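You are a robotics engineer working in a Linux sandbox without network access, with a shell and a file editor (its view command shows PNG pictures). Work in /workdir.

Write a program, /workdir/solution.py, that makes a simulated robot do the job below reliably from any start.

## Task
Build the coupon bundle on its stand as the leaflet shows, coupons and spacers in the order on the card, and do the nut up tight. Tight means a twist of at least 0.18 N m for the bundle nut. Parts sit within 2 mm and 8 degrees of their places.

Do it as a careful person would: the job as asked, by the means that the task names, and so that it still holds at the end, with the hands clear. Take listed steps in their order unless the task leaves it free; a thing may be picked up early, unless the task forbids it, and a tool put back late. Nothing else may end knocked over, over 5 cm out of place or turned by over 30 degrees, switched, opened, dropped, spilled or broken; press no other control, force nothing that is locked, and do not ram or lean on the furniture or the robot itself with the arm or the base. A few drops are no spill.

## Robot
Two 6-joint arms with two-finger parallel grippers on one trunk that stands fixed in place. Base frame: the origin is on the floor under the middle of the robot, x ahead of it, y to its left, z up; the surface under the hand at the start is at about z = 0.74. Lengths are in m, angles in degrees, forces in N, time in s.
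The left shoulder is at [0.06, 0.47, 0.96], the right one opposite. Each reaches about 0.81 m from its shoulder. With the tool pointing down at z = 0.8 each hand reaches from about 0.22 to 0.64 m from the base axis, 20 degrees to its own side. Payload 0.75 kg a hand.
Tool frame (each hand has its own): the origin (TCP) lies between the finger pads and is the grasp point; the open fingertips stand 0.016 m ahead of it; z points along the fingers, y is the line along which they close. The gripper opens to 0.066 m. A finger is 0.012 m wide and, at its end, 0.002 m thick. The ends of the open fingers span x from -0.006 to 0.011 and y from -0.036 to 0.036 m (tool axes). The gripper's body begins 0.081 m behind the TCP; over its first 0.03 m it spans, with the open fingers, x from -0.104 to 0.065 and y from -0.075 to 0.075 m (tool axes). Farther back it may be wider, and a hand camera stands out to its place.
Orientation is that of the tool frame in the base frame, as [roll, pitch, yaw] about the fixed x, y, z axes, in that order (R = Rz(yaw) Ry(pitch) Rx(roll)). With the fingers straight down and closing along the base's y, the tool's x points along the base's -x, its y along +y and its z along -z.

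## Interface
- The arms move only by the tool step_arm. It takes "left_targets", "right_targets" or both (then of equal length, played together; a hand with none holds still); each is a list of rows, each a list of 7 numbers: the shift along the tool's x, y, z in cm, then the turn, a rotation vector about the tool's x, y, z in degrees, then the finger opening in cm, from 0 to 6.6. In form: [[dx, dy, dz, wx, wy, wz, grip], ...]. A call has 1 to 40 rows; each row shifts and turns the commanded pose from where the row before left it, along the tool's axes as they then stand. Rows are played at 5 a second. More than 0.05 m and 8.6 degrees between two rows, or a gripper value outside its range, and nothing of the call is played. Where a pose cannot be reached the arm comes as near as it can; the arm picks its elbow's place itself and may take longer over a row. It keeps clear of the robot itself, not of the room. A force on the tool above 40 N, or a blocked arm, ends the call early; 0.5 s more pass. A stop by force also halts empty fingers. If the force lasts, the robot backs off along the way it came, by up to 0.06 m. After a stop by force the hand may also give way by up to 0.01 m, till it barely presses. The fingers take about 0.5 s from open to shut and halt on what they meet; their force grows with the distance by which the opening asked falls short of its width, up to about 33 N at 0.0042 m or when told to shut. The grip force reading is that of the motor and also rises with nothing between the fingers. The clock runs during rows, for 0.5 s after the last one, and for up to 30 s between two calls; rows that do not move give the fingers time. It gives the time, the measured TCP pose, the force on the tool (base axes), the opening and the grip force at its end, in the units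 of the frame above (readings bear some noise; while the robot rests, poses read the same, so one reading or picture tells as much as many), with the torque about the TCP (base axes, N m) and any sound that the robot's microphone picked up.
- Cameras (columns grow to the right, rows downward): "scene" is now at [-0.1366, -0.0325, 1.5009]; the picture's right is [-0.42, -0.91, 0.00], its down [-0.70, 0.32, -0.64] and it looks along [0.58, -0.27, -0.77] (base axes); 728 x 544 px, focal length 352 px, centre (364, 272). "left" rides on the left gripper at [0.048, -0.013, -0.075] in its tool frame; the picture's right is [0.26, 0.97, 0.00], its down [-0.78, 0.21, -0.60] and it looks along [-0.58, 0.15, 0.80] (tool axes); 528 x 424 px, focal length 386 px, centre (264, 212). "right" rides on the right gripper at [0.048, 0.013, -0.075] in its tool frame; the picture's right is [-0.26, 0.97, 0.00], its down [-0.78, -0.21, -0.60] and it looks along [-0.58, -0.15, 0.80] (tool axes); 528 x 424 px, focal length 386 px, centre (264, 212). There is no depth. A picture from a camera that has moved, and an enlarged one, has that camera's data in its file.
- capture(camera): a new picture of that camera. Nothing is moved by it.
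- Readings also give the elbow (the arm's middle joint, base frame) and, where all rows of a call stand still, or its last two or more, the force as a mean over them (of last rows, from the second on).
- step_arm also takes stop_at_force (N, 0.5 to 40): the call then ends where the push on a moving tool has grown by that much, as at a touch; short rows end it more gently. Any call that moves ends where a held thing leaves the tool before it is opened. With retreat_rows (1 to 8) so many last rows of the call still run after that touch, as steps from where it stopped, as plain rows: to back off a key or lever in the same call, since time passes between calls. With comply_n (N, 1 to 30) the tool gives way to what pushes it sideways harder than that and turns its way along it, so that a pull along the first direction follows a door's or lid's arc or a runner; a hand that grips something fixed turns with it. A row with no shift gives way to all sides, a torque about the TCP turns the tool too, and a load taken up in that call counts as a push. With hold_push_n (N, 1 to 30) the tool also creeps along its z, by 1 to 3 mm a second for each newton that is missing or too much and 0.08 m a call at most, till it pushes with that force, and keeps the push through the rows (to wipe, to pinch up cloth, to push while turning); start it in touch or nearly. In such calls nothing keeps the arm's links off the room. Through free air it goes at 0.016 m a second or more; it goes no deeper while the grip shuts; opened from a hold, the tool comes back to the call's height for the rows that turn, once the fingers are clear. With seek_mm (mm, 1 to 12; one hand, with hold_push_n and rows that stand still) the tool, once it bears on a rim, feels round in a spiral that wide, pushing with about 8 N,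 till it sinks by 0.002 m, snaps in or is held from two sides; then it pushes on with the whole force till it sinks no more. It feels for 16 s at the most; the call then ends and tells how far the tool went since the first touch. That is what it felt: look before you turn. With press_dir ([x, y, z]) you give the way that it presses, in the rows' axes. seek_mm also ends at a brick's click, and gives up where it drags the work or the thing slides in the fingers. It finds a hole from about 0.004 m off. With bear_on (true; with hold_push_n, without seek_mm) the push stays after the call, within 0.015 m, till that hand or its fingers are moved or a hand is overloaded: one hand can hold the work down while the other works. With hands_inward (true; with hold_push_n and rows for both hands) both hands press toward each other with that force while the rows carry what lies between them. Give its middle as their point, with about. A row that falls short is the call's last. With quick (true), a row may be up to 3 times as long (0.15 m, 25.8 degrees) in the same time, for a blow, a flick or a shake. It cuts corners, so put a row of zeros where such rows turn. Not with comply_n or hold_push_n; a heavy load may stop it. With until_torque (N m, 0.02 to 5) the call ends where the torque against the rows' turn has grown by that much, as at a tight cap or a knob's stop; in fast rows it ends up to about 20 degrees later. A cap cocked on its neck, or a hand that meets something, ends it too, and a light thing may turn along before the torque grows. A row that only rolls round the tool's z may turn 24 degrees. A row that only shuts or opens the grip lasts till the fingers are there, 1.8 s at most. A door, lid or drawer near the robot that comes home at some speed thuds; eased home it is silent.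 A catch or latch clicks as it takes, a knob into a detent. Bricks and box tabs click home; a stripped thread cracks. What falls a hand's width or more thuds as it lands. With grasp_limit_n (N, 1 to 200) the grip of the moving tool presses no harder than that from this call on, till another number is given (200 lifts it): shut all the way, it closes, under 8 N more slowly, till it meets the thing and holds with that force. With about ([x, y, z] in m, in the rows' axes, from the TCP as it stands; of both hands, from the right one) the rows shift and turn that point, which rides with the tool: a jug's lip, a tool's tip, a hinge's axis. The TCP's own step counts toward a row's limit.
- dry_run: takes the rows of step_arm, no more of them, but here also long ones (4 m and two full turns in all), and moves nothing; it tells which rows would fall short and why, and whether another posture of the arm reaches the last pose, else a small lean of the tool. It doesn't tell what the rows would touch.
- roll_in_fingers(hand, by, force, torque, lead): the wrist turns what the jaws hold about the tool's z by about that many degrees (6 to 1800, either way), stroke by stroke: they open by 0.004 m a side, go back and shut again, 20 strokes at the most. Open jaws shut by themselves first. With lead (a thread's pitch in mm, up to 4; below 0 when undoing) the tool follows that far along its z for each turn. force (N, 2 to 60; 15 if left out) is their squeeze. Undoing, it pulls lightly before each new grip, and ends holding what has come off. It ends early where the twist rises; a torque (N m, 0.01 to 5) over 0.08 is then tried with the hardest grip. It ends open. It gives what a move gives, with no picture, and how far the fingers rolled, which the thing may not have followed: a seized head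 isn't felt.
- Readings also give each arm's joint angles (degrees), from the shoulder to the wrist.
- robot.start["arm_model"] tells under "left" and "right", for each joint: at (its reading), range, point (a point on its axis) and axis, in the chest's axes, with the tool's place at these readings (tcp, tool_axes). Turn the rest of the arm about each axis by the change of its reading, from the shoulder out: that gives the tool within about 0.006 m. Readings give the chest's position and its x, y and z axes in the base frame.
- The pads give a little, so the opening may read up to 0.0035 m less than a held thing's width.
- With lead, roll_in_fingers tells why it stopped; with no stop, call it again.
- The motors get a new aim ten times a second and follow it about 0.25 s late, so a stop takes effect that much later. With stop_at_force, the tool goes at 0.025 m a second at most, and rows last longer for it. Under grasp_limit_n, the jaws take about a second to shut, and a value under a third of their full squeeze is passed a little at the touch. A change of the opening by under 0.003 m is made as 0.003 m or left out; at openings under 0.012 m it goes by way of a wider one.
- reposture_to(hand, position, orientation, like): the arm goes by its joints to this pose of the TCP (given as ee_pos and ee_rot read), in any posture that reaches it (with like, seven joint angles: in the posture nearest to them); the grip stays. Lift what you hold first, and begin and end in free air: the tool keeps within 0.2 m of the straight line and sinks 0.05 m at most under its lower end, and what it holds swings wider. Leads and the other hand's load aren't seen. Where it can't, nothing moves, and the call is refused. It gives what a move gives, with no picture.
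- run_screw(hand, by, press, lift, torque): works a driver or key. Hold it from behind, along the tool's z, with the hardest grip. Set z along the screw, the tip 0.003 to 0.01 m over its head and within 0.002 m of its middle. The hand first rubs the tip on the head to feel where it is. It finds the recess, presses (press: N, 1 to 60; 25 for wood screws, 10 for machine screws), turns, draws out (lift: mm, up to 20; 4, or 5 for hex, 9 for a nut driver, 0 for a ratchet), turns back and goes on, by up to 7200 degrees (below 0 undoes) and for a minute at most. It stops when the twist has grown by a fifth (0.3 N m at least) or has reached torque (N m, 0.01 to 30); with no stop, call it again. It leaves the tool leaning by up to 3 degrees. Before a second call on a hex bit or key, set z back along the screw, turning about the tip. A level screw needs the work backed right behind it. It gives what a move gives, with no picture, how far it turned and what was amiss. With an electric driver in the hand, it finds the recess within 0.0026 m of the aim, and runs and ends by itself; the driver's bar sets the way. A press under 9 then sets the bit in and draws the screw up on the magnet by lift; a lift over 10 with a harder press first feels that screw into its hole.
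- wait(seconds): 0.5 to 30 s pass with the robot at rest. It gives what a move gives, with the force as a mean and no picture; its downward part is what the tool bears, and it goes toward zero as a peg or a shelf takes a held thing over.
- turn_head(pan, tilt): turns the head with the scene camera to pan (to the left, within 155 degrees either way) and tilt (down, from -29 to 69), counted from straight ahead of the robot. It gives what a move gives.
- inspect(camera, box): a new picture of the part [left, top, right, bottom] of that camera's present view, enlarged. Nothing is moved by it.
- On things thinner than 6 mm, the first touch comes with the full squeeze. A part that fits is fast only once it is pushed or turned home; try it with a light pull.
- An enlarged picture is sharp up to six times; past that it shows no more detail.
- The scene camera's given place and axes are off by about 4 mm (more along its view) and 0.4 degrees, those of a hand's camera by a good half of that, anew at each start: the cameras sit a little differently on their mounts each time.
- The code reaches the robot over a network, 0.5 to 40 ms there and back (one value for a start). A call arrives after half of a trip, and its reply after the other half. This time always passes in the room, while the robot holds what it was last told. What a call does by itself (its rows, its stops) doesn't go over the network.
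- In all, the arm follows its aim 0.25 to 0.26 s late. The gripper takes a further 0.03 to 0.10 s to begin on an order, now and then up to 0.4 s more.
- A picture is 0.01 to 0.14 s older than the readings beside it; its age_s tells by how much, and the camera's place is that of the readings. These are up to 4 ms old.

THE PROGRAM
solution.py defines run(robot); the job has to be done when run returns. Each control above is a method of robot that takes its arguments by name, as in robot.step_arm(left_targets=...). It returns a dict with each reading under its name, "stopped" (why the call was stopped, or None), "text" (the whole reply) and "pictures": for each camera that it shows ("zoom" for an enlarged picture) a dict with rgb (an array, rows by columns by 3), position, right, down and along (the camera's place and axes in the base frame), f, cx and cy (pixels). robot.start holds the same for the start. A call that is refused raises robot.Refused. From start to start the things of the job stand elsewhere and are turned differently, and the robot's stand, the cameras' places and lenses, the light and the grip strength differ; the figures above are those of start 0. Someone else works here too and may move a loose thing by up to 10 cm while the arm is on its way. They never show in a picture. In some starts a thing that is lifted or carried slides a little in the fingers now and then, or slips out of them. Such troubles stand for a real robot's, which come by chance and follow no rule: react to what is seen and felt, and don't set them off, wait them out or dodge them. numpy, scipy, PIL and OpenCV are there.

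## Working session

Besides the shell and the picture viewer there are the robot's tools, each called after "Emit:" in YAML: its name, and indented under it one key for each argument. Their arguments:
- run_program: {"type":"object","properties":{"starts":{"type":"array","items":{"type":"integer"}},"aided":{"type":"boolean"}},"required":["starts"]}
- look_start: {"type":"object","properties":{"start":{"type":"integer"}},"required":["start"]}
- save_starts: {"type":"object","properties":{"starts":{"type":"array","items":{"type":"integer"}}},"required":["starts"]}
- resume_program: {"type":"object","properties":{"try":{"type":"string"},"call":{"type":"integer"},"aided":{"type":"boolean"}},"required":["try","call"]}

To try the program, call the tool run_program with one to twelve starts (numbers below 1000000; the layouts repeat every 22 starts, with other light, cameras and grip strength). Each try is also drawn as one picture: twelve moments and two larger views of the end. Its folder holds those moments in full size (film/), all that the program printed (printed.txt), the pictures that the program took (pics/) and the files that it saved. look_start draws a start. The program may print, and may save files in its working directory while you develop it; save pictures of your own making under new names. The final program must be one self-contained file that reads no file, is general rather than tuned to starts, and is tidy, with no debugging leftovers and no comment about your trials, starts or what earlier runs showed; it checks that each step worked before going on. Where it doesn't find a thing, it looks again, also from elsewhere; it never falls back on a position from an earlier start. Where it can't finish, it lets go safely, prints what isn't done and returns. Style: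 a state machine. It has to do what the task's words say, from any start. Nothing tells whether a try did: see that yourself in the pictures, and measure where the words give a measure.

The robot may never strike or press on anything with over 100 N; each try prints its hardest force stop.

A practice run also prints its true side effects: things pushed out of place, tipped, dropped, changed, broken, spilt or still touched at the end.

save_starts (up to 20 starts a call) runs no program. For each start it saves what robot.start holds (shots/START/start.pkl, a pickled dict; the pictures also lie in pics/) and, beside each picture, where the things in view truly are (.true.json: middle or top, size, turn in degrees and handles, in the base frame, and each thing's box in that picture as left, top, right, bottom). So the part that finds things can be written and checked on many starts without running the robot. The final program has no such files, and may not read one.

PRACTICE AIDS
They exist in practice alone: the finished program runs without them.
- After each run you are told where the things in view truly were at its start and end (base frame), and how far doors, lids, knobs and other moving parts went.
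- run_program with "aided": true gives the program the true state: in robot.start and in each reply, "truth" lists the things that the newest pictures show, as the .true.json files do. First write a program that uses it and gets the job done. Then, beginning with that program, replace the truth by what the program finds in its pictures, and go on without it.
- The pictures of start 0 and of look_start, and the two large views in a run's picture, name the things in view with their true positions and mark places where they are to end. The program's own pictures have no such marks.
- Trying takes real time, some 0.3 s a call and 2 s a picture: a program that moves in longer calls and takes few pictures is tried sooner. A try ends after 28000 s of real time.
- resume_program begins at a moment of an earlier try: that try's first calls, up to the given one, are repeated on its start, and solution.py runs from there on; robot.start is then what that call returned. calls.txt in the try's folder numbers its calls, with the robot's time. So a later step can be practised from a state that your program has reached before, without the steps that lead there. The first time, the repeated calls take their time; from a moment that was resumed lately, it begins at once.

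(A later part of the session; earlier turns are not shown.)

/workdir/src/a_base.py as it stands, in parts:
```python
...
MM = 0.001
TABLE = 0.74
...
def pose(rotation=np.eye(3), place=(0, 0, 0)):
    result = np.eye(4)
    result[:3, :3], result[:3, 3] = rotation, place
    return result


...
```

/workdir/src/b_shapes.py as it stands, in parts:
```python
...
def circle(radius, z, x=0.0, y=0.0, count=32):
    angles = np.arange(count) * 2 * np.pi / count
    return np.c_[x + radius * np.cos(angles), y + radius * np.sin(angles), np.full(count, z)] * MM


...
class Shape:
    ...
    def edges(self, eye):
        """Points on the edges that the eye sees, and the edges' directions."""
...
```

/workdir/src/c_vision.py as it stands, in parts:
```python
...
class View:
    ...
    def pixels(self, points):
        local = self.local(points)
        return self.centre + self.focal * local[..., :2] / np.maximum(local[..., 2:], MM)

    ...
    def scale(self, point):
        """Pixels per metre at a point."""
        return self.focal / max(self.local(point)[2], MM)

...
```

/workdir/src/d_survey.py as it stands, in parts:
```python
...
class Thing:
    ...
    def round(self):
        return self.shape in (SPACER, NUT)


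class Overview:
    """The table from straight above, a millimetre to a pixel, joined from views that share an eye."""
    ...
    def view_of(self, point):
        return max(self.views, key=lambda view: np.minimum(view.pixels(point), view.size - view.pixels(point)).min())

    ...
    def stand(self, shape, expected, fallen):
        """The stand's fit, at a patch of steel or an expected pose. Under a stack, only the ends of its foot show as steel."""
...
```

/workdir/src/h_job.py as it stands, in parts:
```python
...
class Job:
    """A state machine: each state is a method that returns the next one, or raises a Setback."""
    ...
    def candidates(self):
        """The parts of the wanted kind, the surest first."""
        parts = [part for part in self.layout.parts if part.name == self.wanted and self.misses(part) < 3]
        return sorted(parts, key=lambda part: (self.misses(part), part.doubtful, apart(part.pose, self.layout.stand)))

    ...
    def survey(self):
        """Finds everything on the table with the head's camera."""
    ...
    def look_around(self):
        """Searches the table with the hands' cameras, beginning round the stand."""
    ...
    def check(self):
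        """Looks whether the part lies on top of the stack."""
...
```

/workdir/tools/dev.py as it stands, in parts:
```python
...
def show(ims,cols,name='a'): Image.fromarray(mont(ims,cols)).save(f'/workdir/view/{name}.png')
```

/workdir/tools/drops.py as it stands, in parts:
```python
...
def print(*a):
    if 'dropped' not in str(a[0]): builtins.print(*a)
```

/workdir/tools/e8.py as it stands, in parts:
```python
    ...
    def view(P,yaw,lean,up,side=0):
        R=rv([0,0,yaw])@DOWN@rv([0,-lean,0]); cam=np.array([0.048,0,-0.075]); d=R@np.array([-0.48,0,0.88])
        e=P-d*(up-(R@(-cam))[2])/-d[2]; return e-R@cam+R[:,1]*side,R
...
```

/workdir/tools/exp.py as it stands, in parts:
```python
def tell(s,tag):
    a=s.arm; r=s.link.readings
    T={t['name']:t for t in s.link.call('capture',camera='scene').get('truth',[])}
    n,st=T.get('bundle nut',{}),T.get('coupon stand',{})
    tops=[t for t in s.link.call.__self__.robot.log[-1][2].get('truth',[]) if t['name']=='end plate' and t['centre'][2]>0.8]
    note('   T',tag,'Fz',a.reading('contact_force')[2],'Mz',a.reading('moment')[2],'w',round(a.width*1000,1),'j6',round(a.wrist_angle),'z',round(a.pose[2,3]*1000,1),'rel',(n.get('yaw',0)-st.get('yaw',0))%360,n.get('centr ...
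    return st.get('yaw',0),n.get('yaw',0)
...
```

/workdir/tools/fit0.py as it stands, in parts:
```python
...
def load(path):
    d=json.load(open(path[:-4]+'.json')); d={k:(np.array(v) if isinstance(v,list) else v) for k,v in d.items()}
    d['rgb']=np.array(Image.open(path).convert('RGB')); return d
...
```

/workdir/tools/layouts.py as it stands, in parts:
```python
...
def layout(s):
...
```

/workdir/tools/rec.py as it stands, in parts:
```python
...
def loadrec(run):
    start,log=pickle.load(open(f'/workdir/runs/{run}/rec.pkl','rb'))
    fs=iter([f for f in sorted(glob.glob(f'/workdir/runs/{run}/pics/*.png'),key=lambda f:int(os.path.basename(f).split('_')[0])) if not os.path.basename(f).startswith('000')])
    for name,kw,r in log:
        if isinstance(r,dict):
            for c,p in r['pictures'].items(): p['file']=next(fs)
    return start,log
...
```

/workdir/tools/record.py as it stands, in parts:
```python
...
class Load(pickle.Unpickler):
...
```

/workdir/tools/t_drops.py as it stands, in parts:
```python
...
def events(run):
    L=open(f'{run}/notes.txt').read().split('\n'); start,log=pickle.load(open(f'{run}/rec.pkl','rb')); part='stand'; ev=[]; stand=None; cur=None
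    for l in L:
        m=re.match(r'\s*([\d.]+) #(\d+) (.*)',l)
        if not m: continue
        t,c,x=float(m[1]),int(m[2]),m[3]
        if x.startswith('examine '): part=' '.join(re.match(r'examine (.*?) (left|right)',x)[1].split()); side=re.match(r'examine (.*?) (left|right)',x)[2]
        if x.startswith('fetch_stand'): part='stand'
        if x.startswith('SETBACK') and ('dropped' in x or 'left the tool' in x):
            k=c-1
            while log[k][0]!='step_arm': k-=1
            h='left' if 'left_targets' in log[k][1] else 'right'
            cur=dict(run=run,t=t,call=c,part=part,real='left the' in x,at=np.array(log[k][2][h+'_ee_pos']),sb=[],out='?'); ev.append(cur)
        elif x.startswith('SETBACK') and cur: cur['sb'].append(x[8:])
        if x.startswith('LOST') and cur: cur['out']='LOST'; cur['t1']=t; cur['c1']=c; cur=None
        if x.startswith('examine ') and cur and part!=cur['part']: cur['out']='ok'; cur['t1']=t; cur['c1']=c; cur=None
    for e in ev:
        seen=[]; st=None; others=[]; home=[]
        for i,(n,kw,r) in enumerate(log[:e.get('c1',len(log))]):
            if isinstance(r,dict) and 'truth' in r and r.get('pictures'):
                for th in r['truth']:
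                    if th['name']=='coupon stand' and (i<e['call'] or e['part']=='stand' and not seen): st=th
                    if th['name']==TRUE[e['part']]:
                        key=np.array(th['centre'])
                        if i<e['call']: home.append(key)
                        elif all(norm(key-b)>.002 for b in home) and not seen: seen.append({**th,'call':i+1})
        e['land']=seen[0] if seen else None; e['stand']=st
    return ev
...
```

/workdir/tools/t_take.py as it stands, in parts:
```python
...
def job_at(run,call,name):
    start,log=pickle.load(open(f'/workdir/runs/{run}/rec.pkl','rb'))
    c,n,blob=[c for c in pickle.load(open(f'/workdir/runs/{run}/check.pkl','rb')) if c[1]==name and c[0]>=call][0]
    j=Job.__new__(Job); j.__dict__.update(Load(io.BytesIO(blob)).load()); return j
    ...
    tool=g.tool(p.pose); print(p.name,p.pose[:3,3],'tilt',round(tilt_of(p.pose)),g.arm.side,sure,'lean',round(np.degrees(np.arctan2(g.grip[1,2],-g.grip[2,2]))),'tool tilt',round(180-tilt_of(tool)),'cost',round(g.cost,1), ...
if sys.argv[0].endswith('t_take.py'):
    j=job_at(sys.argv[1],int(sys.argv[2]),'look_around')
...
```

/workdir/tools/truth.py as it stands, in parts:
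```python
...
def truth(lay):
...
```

```bash
cd /workdir; cat > tools/again.py <<'E'
"""library: replays a state of a try from its recorded replies, with the present code"""
exec(open('/workdir/tools/t_take.py').read().split("if sys.argv[0].endswith('t_take")[0])
import functools
class End(BaseException): pass
@functools.lru_cache(2)
def rec_of(run): return loadrec(run)
@functools.lru_cache(2)
def checks_of(run): return pickle.load(open(f'/workdir/runs/{run}/check.pkl','rb'))
class Replay:
    class Refused(Exception): pass
    def __init__(s,log,i): s.log,s.i,s.truth=log,i,{}
    def __getattr__(s,name):
        def call(**kw):
            if s.i>=len(s.log): raise End
            n,k,r=s.log[s.i]
            if name=='step_arm' and n!=name: return next(r for n,k,r in s.log[s.i::-1] if n=='step_arm')
            while n=='step_arm' and name!=n: s.i+=1; s.job.link.readings=r; n,k,r=s.log[s.i]
            s.i+=1
            if n!=name: raise End
            if r.get('pictures'):
                for th in r.get('truth',[]): s.truth[(th['name'],tuple(np.round(th['centre'],3)))]=th
            return {**r,'pictures':{c:{**p,'rgb':np.array(Image.open(p['file']).convert('RGB'))} for c,p in r['pictures'].items()}}
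        return call
def again(run,call,name):
    start,log=rec_of(run)
    c,n,blob=[c for c in checks_of(run) if c[1]==name and c[0]>=call][0]
    j=Job.__new__(Job); j.__dict__.update(Load(io.BytesIO(blob)).load()); j.link.robot=Replay(log,c); j.link.robot.job=j
    return j
OVER=[]
_init=Overview.__init__
def _keep(s,views): _init(s,views); OVER.append(s); del OVER[:-3]
Overview.__init__=_keep
def closeup(view,point,half=.06,things=(),size=330,text=''):
    u=view.pixels(point); r=max(int(half*view.scale(point)),8); k=size/(2*r)
    M=np.float32([[k,0,size/2-k*u[0]],[0,k,size/2-k*u[1]]]); im=cv2.warpAffine((255*(view.rgb/255.)**.8).astype(np.uint8),M,(size,size),flags=cv2.INTER_CUBIC)
    for t in things:
        P=view.edges(t.shape,t.pose)[1]
        for p in P[::2]: cv2.circle(im,tuple(np.int32(np.round(M@[*p,1]))),1,(255,0,255) if t.doubtful else (0,255,0),-1)
        cv2.putText(im,t.name[:8],tuple(np.int32(M@[*view.pixels(t.pose[:3,3]),1])+[8,-8]),0,.35,(0,255,255))
    for i,t in enumerate(text.split('\n')): cv2.putText(im,t,(3,12+13*i),0,0.42,(255,255,0))
    return im
E
cat > /tmp/t.py <<'E'
exec(open('/workdir/tools/again.py').read())
C=[(121,298,(226,309,19)),(118,326,(276,238,16)),(112,231,(223,62,15)),(119,259,(142,80,18)),(111,565,(114,4,9)),(114,364,(35,11,7)),(115,959,(-3,-49,4)),(116,1350,(45,12,2)),(117,237,(0,-11,37)),(119,585,(-63,-65,2)),(116,784,(2,12,85)),(113,584,(-49,-1,2)),(115,1185,(-78,55,3)),(119,1155,(329,-396,4)),(120,696,(0,0,97))]
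ims=[]
for s,c,d in C:
    j=again(f'031_start{s}',c,'survey'); st=j.layout.stand[:2,3].copy()
    try: j.survey()
    except Setback as e: print(s,e)
    p=np.r_[st-j.bias,TABLE]+np.array(d)*MM
    for t in j.layout.parts: t.pose[:2,3]-=j.bias
    ims.append(closeup(OVER[-1].view_of(p),p,.06,j.layout.parts,320,f'{s} #{c} {j.wanted}'))
show(ims,5)
E
python3 /tmp/t.py
```

```text
(no output)
```

View /workdir/view/a.png

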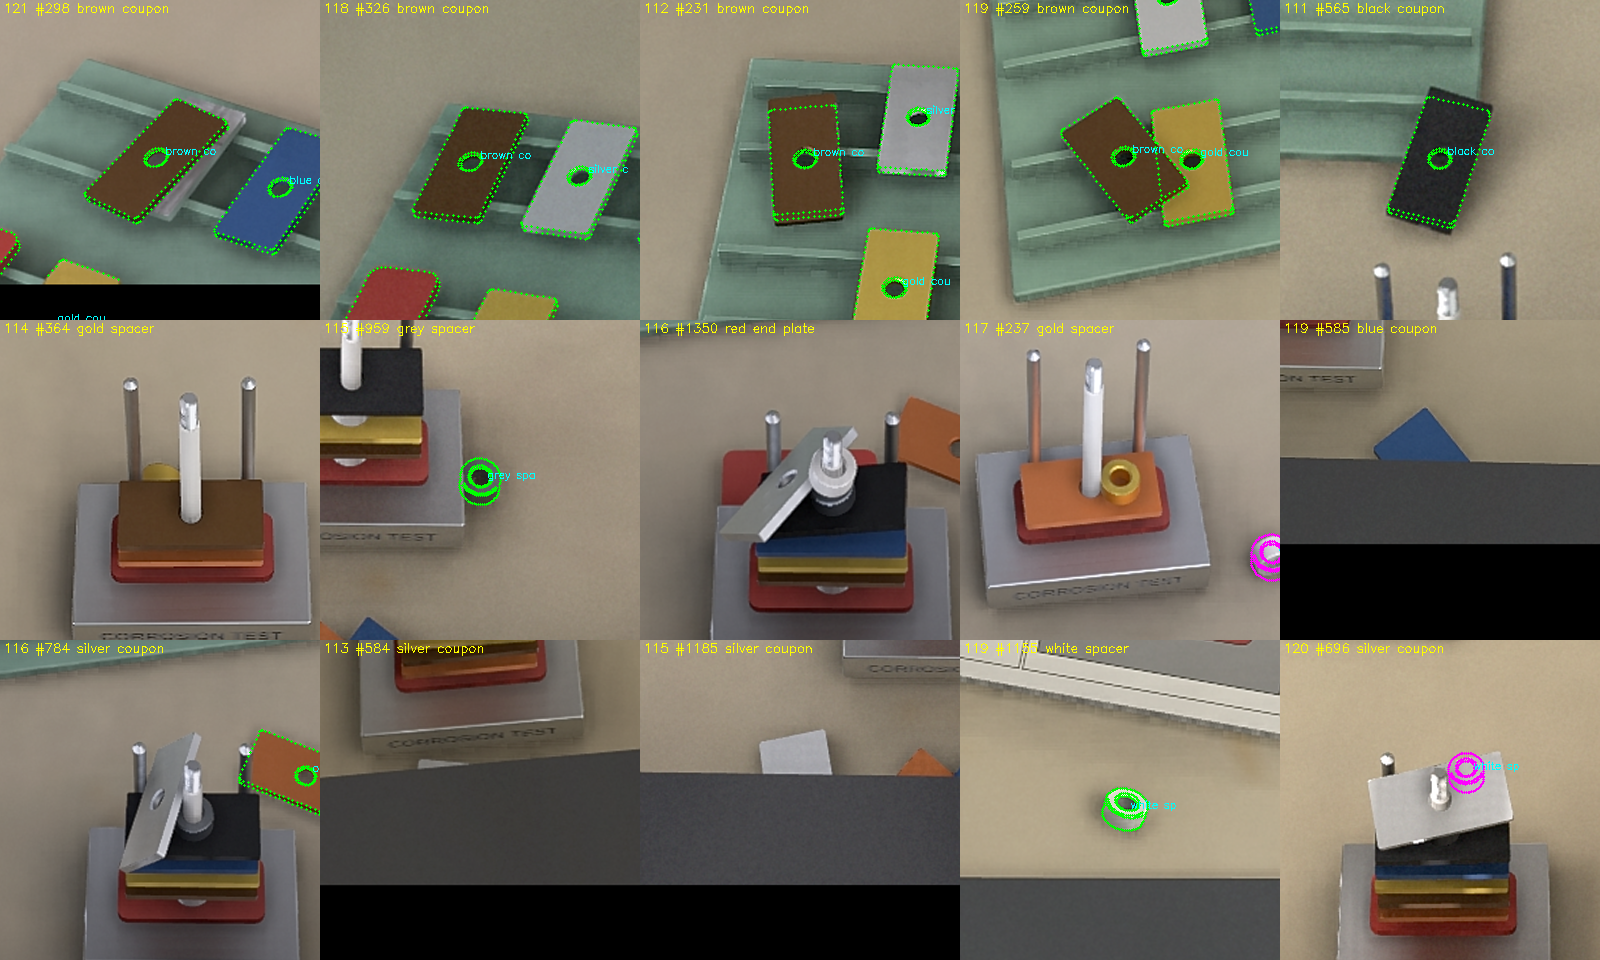

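```bash
cd /workdir; n(){ awk -v a=$2 -v b=$3 '$1>=a && $1<=b' runs/031_start$1/notes.txt | cut -c1-170; echo; }; n 112 405 476; n 119 2070 2110; n 119 2136 2230 | head -40; n 118 585 650 | head -30; n 120 1675 1770
```

```text
 408.9 #231 DROP 0.18 [0.47, 0.048, 0.798]
 408.9 #231 SETBACK dropped
 408.9 #231 recover 
 411.9 #234 survey 
 417.8 #246     12 parts [] stand [0.29, -0.0] -90 bias [-2.25 -1.25]
 417.8 #246 choose 
 417.8 #246 examine brown coupon left [0.512, 0.06, 0.754] lean 30 cost 3.4 
 430.2 #248    fit find_part<examine COUPON 0.22 293 [ 0.   1.3 -1.2 -0.2 -2.5 -3.2]
 430.2 #248    fit find_part<examine COUPON 0.78 297 [ 1.   1.7  0.8 -2.3 -5.8 -0.4]
 430.2 #249    fit find_tray<examine RACK 0.32 255 [ 0.9 -7.5 -1.6  0.9 -0.3  0.6]
 430.2 #249 choose 
 430.2 #249 examine brown coupon left [0.514, 0.061, 0.753] lean 20 cost 4.1 
 433.7 #251    fit find_part<examine COUPON 0.82 302 [ 0.  -0.1 -0.1 -0.1  0.2 -0.3]
 433.7 #251 pick 
 435.8 #252    settle left True 0 [-0.1  0.3 -0.1]
 439.1 #255    settle left False 2 [ 2.  -2.5  5.5]
 440.9 #257    settle left False 2 [ 2.3 -2.4  5.5]
 440.9 #257 SETBACK the hand does not get down to the brown coupon
 440.9 #257 recover 
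 444.1 #260 survey 
 449.4 #271     12 parts [] stand [0.29, -0.0] -90 bias [-2.08 -1.09]
 449.4 #271 choose 
 449.4 #271 examine brown coupon left [0.514, 0.057, 0.754] lean 10 cost 2.3 
 460.5 #273    fit find_part<examine COUPON 0.24 306 [ 0.8  1.5 -0.8 -2.3 -0.9 -4. ]
 460.5 #273    fit find_part<examine COUPON 0.85 309 [ 1.   1.4  0.5 -2.5 -5.8 -0.4]
 460.5 #274    fit find_tray<examine RACK 0.37 308 [-2.2 -3.9  1.  -0.8 -0.5  0.5]
 460.5 #274 choose 
 460.5 #274 examine brown coupon left [0.515, 0.059, 0.753] lean 20 cost 4.1 
 464.1 #276    fit find_part<examine COUPON 0.82 300 [-0.3  0.1  0.3  0.1  0.2 -0.2]
 464.1 #276 pick 
 466.2 #277    settle left True 0 [-0.6 -0.2  2.1]
 469.8 #280    settle left False 2 [ 1.8 -2.6  5.7]
 471.6 #282    settle left False 2 [ 1.6 -2.9  5.7]
 471.6 #282 SETBACK the hand does not get down to the brown coupon
 471.6 #282 recover 
 474.8 #285 survey 

2071.9 #1109 DROP 0.62 [0.317, 0.082, 0.889]
2071.9 #1109 SETBACK dropped
2071.9 #1109 recover 
2075.0 #1112 check 
2077.8 #1115    fit find_stand<find_on_stud bundle 0.6 1032 [-0.1 -0.2  0.   0.   0.1 -0.1]
2077.8 #1115    fit find_on_stud<check COUPON 0.89 218 [ 0.4 -0.3 -3.4  0.1 -0.1  0.4]
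2077.8 #1115 choose 
2077.8 #1115 examine white spacer right [0.573, -0.354, 0.74] lean 14 cost 2.9 
2088.3 #1118    fit find_part<examine SPACER 0.15 356 [ 0.4  0.2 -0.8  0.2  0.6  1.9]
2088.3 #1118    fit find_part<examine SPACER 0.7 294 [ 2.5  1.3  3.1  3.5 -0.6 -3.6]
2088.3 #1119    fit find_tray<examine BOARD 0.91 22 [ 4.6  1.3  0.   0.  -0.  -0.2]
2088.3 #1119 choose 
2088.3 #1119 examine white spacer right [0.573, -0.354, 0.748] lean 60 cost 4.2 relay
2093.0 #1121    fit find_part<examine SPACER 0.71 199 [ 0.2  0.2 -0.5  0.1 -0.   0.2]
2093.0 #1121 pick 
2097.1 #1124    settle right True 2 [ 0.1 -0.1 -0.1]
2100.3 #1127    settle right False 2 [4.6 2.1 4.1]
2102.2 #1129    settle right False 2 [4.2 1.6 3.8]
2102.2 #1129 SETBACK the hand does not get down to the white spacer
2102.2 #1129 recover 
2106.1 #1132 survey 

2138.1 #1155 DROP 0.06 [0.571, -0.335, 0.793]
2138.1 #1155 SETBACK dropped
2138.1 #1155 recover 
2140.2 #1157 survey 
2145.7 #1169     5 parts [] stand [0.278, 0.068] -90 bias [ 5.7  -5.43]
2145.7 #1169 choose 
2145.7 #1169 examine white spacer right [0.602, -0.328, 0.74] lean 27 cost 3.6 
2157.7 #1171    fit find_part<examine SPACER 0.68 351 [ 4.4  1.2  2.3 -0.  -0.9  2.2]
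2157.7 #1171 pick 
2160.3 #1172    settle right True 0 [-0.8  0.9 -1.1]
2161.6 #1173    settle right True 0 [0.9 0.  0.2]
2161.6 #1173    settle right True 0 [0.9 0.  0.2]
2162.8 #1174    fingers right 7.0 13.3
2164.1 #1175 align 
2172.5 #1178    fit find_held<align SPACER 0.6 264 [-0.7  0.2 -0.4 -0.2 -0.2  0.5]
2172.5 #1179    fit find_stand<align bundle 0.55 228 [-3.5 -0.1 -2.1 -0.1  1.9  0.1]
2172.5 #1179 thread 
2177.0 #1181    settle right True 0 [-0.5 -0.2 -2. ]
2178.7 #1182    height [ -1.1   1.3 108.7   0.2  -0.1   0.2]
2178.7 #1182 lower 
2180.6 #1183    height [ -0.5   1.5 102.3   0.3  -0.5   0.1]
2183.3 #1185    height [-1.7  0.2 93.4  0.3  0.1 -0.1]
2188.3 #1188 check 
2190.1 #1190    fit find_stand<find_on_stud bundle 0.55 1083 [-0.3 -0.7  0.8 -0.3 -0.3 -0.1]
2190.1 #1190    fit find_on_stud<check SPACER 0.8 292 [-4.2  0.6  1.3 -0.5  0.1  1.2]
2190.1 #1190 nudge 
2199.4 #1197    settle right False 5 [-0.  -1.  -1.5]
2209.2 #1201 check 
2211.0 #1203    fit find_stand<find_on_stud bundle 0.56 1094 [ 0.7 -0.7 -0.1 -0.2 -0.2  0. ]
2211.0 #1203    fit find_on_stud<check SPACER 0.8 293 [-4.3  0.6  1.4 -0.5  0.1  0.7]
2211.0 #1203 nudge 
2215.0 #1205    settle right True 0 [-0.6  0.4  0.1]
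2224.8 #1209 check 
2226.6 #1211    fit find_stand<find_on_stud bundle 0.57 1082 [ 0.4 -0.7 -0.1 -0.3 -0.3 -0. ]
2226.6 #1211    fit find_on_stud<check SPACER 0.81 290 [-4.1  0.6  1.3 -0.5  0.1  1.3]
2226.6 #1211 SETBACK the white spacer is not in its place on the stand
2226.6 #1211 recover 
2226.6 #1211 survey 

 587.8 #326 DROP 0.05 [0.502, 0.277, 0.795]
 587.8 #326 SETBACK dropped
 587.8 #326 recover 
 590.8 #329 survey 
 597.0 #341     11 parts [] stand [0.248, 0.063] -90 bias [ 5.52 -0.58]
 597.0 #341 choose 
 597.0 #341 examine brown coupon left [0.522, 0.304, 0.754] lean -10 cost 2.5 
 609.2 #343    fit find_part<examine COUPON 0.79 262 [ 0.7 -1.3  0.3 -0.3 -0.1 -0.2]
 609.2 #343 pick 
 611.5 #344    settle left True 0 [-0.8 -0.   0.1]
 613.3 #345    settle left True 0 [-1.  -0.7  0.5]
 613.3 #345    settle left True 0 [-1.  -0.7  0.5]
 614.9 #346    fingers left 42.8 49.6
 616.3 #347 align 
 623.3 #350    fit find_held<align COUPON 0.79 224 [ 0.4  0.  -0.   0.4  0.3 -0.1]
 623.3 #351    fit find_stand<align bundle 0.72 385 [ 0.8  0.7  0.3  0.3 -0.3 -0.3]
 623.3 #351 thread 
 627.6 #353    settle left True 0 [ 0.5 -0.1  0.3]
 629.4 #354    height [  0.3   0.1 109.1   0.   -0.2  -0. ]
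 629.4 #354 lower 
 631.3 #355    height [-0.2 -0.4 94.7 -0.2  0.   0.1]
 637.5 #358 check 
 639.5 #360    fit find_stand<find_on_stud bundle 0.56 850 [ 0.4  0.1  0.1  0.3 -0.2  0.2]
 639.5 #360    fit find_on_stud<check COUPON 0.86 213 [ 0.6  0.4 -0.5  0.1  0.2  0.5]
 639.5 #360 choose 
 639.5 #360 look_around 
 639.5 #360 SETBACK no gold spacer is found
 639.5 #360 recover 
 639.5 #360 survey 
 645.6 #371     10 parts [] stand [0.248, 0.063] -90 bias [ 5.61 -1.02]
1678.4 #897 SETBACK no silver coupon is found within reach
1678.4 #897 LOST silver coupon
1678.4 #897 survey 
1683.0 #908     3 parts ['white spacer'] stand [0.279, 0.029] -89 bias [1.19 1.58]
1683.0 #908 choose 
1683.0 #908 examine white spacer left [0.348, 0.023, 0.74] lean 14 cost 2.6 
1698.7 #910    fit find_part<examine SPACER 0.02 347 [-19.7   1.    1.6  -0.2   0.4  -0.1]
1698.7 #910    fit find_part<examine SPACER 0.04 220 [-23.9  -5.6   0.4   1.   -1.3   0.3]
1698.7 #910 SETBACK the white spacer is not where it was seen
1698.7 #910 recover 
1703.1 #911 survey 
1709.2 #922     3 parts ['white spacer'] stand [0.279, 0.029] -89 bias [0.98 1.48]
1709.2 #922 choose 
1709.2 #922 examine white spacer left [0.347, 0.023, 0.74] lean 14 cost 2.6 
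1730.2 #924    fit find_part<examine SPACER 0.16 151 [-41.  -15.   -1.2   0.2  -0.8  -0.7]
1730.2 #924    fit find_part<examine SPACER 0.41 197 [-27.6  -2.5   4.5  -5.2 -11.6  -2.9]
1730.2 #924 SETBACK the white spacer is not where it was seen
1730.2 #924 recover 
1734.7 #925 survey 
1740.8 #936     3 parts ['white spacer'] stand [0.279, 0.029] -89 bias [0.72 1.75]
1740.8 #936 choose 
1740.8 #936 examine white spacer left [0.348, 0.023, 0.74] lean 14 cost 2.6 
1756.7 #938    fit find_part<examine SPACER 0.21 113 [-44.1  -8.1  -1.    0.    0.6   0.8]
1756.7 #938    fit find_part<examine SPACER 0.51 197 [-29.    1.7   3.3  -7.7   7.5  -4.4]
1756.7 #938 choose 
1756.7 #938 examine white spacer left [0.322, 0.025, 0.749] lean 75 cost 8.2 relay
1765.3 #940    fit find_part<examine SPACER 0.22 200 [-5.7 10.3  1.5 -0.1  3.2 -0.2]
1765.3 #940 SETBACK the white spacer is not where it was seen
1765.3 #940 recover 
1768.4 #941 survey 
```

```bash
cd /workdir; cat tools/t_slips.py; python3 tools/t_slips.py 18 2>&1 | cut -c1-200 | tail -45
```

```text
import pickle,glob,re,sys,numpy as np
for f in sorted(glob.glob('/workdir/runs/0*/rec.pkl')):
    run=f.split('/')[-2]
    if int(run[:3])<int(sys.argv[1]): continue
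    start,log=pickle.load(open(f,'rb')); notes=open(f.replace('rec.pkl','notes.txt')).read().split('\n')
    for i,(name,kw,r) in enumerate(log):
        if isinstance(r,dict) and 'left the tool' in (r['stopped'] or ''):
            h='left' if 'left hand' in r['stopped'] else 'right'
            k=next(j for j,l in enumerate(notes) if f'#{i+1} SETBACK' in l) if any(f'#{i+1} SETBACK' in l for l in notes) else None
            if k is None: continue
            before=[l for l in notes[:k] if ' examine ' in l or 'fetch_stand ' in l][-1].split(' ',3)[-1].strip()
            after=[l.split('#')[1].split(' ',1)[1].strip()[:60] for l in notes[k:k+30] if ' examine ' in l or '    stand [' in l or 'parts [' in l][:2]
            print(run,before[:58],'| lost at',r[h+'_ee_pos'],'thud'*('thud' in r['text']),'|',after[-1] if after else '')
018_start7 #19 fetch_stand | lost at [0.3508, 0.1079, 0.9076]  | stand [0.291, 0.0] -90 [-0.   0.   0.2  0.   0.5 -1.3] [0. 0
019_start0 #38 fetch_stand | lost at [0.2726, -0.014, 0.8936]  | stand [0.269, -0.002] -90 [ 0.2  0.2  0.1 -1.   0.6 -2.2] [-
023_start7  | lost at [0.2858, -0.0043, 0.889]  | 0 parts [] stand [0.282, 0.011] -77 bias [0.72 4.68]
023_start7  | lost at [0.2827, -0.0009, 0.8875]  | 
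024_start7 fetch_stand | lost at [0.2994, -0.0077, 0.8862]  | 0 parts [] stand [0.296, 0.006] 178 bias [0.53 4.92]
026_start45 examine grey spacer right [0.432, -0.309, 0.744] lean 14 c | lost at [0.2908, -0.0581, 0.8931] thud | examine grey spacer right [0.62, -0.538, 0.74] lean 14 cost 
026_start45 examine black coupon left [0.408, 0.013, 0.754] lean -10 c | lost at [0.4146, 0.0307, 0.7928]  | examine black coupon left [0.416, 0.022, 0.754] lean 10 cost
026_start47 examine blue coupon left [0.607, 0.34, 0.754] lean 10 cost | lost at [0.2544, -0.0179, 0.8206]  | 8 parts ['white spacer'] stand [0.254, -0.021] -90 bias [-4.
028_start45 examine black coupon right [0.412, 0.017, 0.754] lean 30 c | lost at [0.3368, 0.0291, 0.8587]  | examine black coupon left [0.345, -0.008, 0.74] lean 10 cost
029_start62 examine orange coupon left [0.429, 0.018, 0.754] lean 10 c | lost at [0.4303, 0.0048, 0.8043]  | examine orange coupon left [0.429, 0.016, 0.754] lean 10 cos
029_start66 #19 fetch_stand | lost at [0.5626, -0.1333, 0.916]  | stand [0.255, 0.094] -60 [0. 0. 0. 0. 0. 0.] [-0.3 -0.1 -0.1
030_start109 #19 fetch_stand | lost at [0.4476, 0.0643, 0.9206]  | 
030_start65 #19 fetch_stand | lost at [0.4842, -0.0052, 0.9047]  | stand [0.257, -0.038] -90 [-0.2 -0.3  0.1  1.6  1.5 -1.2] [-
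030_start87 examine silver coupon left [0.485, 0.187, 0.754] lean 10 c | lost at [0.3652, 0.0578, 0.867]  | examine silver coupon left [0.366, 0.116, 0.754] lean 10 cos
030_start87 examine nut left [0.596, 0.02, 0.74] lean 33 cost 3.3 rela | lost at [0.3466, 0.1974, 0.8067]  | 2 parts ['grey spacer', 'grey spacer'] stand [0.271, -0.028]
030_start92 examine white spacer right [0.567, -0.304, 0.74] lean 14 c | lost at [0.3906, -0.1099, 0.8761] thud | examine white spacer right [0.442, -0.155, 0.74] lean 14 cos
031_start110 fetch_stand | lost at [0.2907, 0.028, 0.9094]  | stand [0.269, 0.002] -90 [ 0.1  0.5 -0.3 -0.9  0.8 -2.5] [-0
031_start110 examine gold coupon left [0.458, 0.082, 0.754] lean 10 cos | lost at [0.3815, 0.0419, 0.8316]  | examine gold coupon left [0.407, 0.062, 0.74] lean 10 cost 0
031_start112 examine white spacer right [0.371, -0.451, 0.74] lean 14 c | lost at [0.3035, -0.0884, 0.8278]  | examine white spacer right [0.503, -0.571, 0.74] lean 14 cos
031_start112 white spacer right [0.321, -0.126, 0.748] lean 47 cost 10. | lost at [0.3116, -0.1478, 0.7686]  | examine white spacer right [0.347, -0.099, 0.74] lean 14 cos
031_start113 examine silver coupon left [0.369, 0.106, 0.74] lean 10 co | lost at [0.2494, -0.0003, 0.9193] thud | 
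031_start114 examine orange coupon left [0.38, 0.081, 0.74] lean 0 cost | lost at [0.3833, 0.0679, 0.7794]  | examine orange coupon left [0.38, 0.092, 0.74] lean 0 cost 1
031_start117 #19 fetch_stand | lost at [0.3111, 0.0023, 0.9156]  | 17 parts ['white spacer'] stand [0.306, -0.008] -83 bias [ 4
031_start120 nut right [0.555, -0.412, 0.74] lean 0 cost 0.9 | lost at [0.5368, -0.3835, 0.7871]  | examine nut right [0.518, -0.351, 0.74] lean 0 cost 1.2
031_start121 blue coupon left [0.468, 0.264, 0.754] lean 10 cost 1.5 | lost at [0.3971, 0.1831, 0.7965]  | examine blue coupon left [0.424, 0.218, 0.754] lean 10 cost 
```

```bash
cd /workdir; cat > /tmp/t.py <<'E'
exec(open('/workdir/tools/again.py').read())
C=[(114,364,(35,11,7)),(116,1350,(45,12,2)),(119,585,(-63,-65,2)),(113,584,(-49,-1,2)),(115,203,(-84,17,2))]
ims=[]
for s,c,d in C:
    j=again(f'031_start{s}',c,'look_around'); st=j.layout.stand[:2,3].copy(); p=np.r_[st,TABLE]+np.array(d)*MM
    take=j.take_in; n=[0]
    def take_in(ov,b):
        take(ov,b); n[0]+=1
        ims.append(closeup(ov.views[0],p,.09,j.layout.parts,260,f'{s} #{j.link.robot.i} {j.wanted}'))
        if n[0]==6: raise End
    j.take_in=take_in
    try: print(j.look_around())
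    except (Setback,End) as e: print(s,repr(e),n)
    ims+=[ims[0]*0]*(-len(ims)%6)
    for q in j.candidates(): print(q.doubtful,end=' '); tell(j,q)
show(ims,6)
E
python3 /tmp/t.py
```

```text
114 End() [6]
<bound method Job.choose of <__main__.Job object at 0x7ff422c72d50>>
False red end plate [0.295 0.015 0.74 ] NONE 2.0
119 End() [6]
<bound method Job.choose of <__main__.Job object at 0x7ff422d36fd0>>
False silver coupon [ 0.207 -0.003  0.74 ] NONE 1.6
115 End() [6]
```

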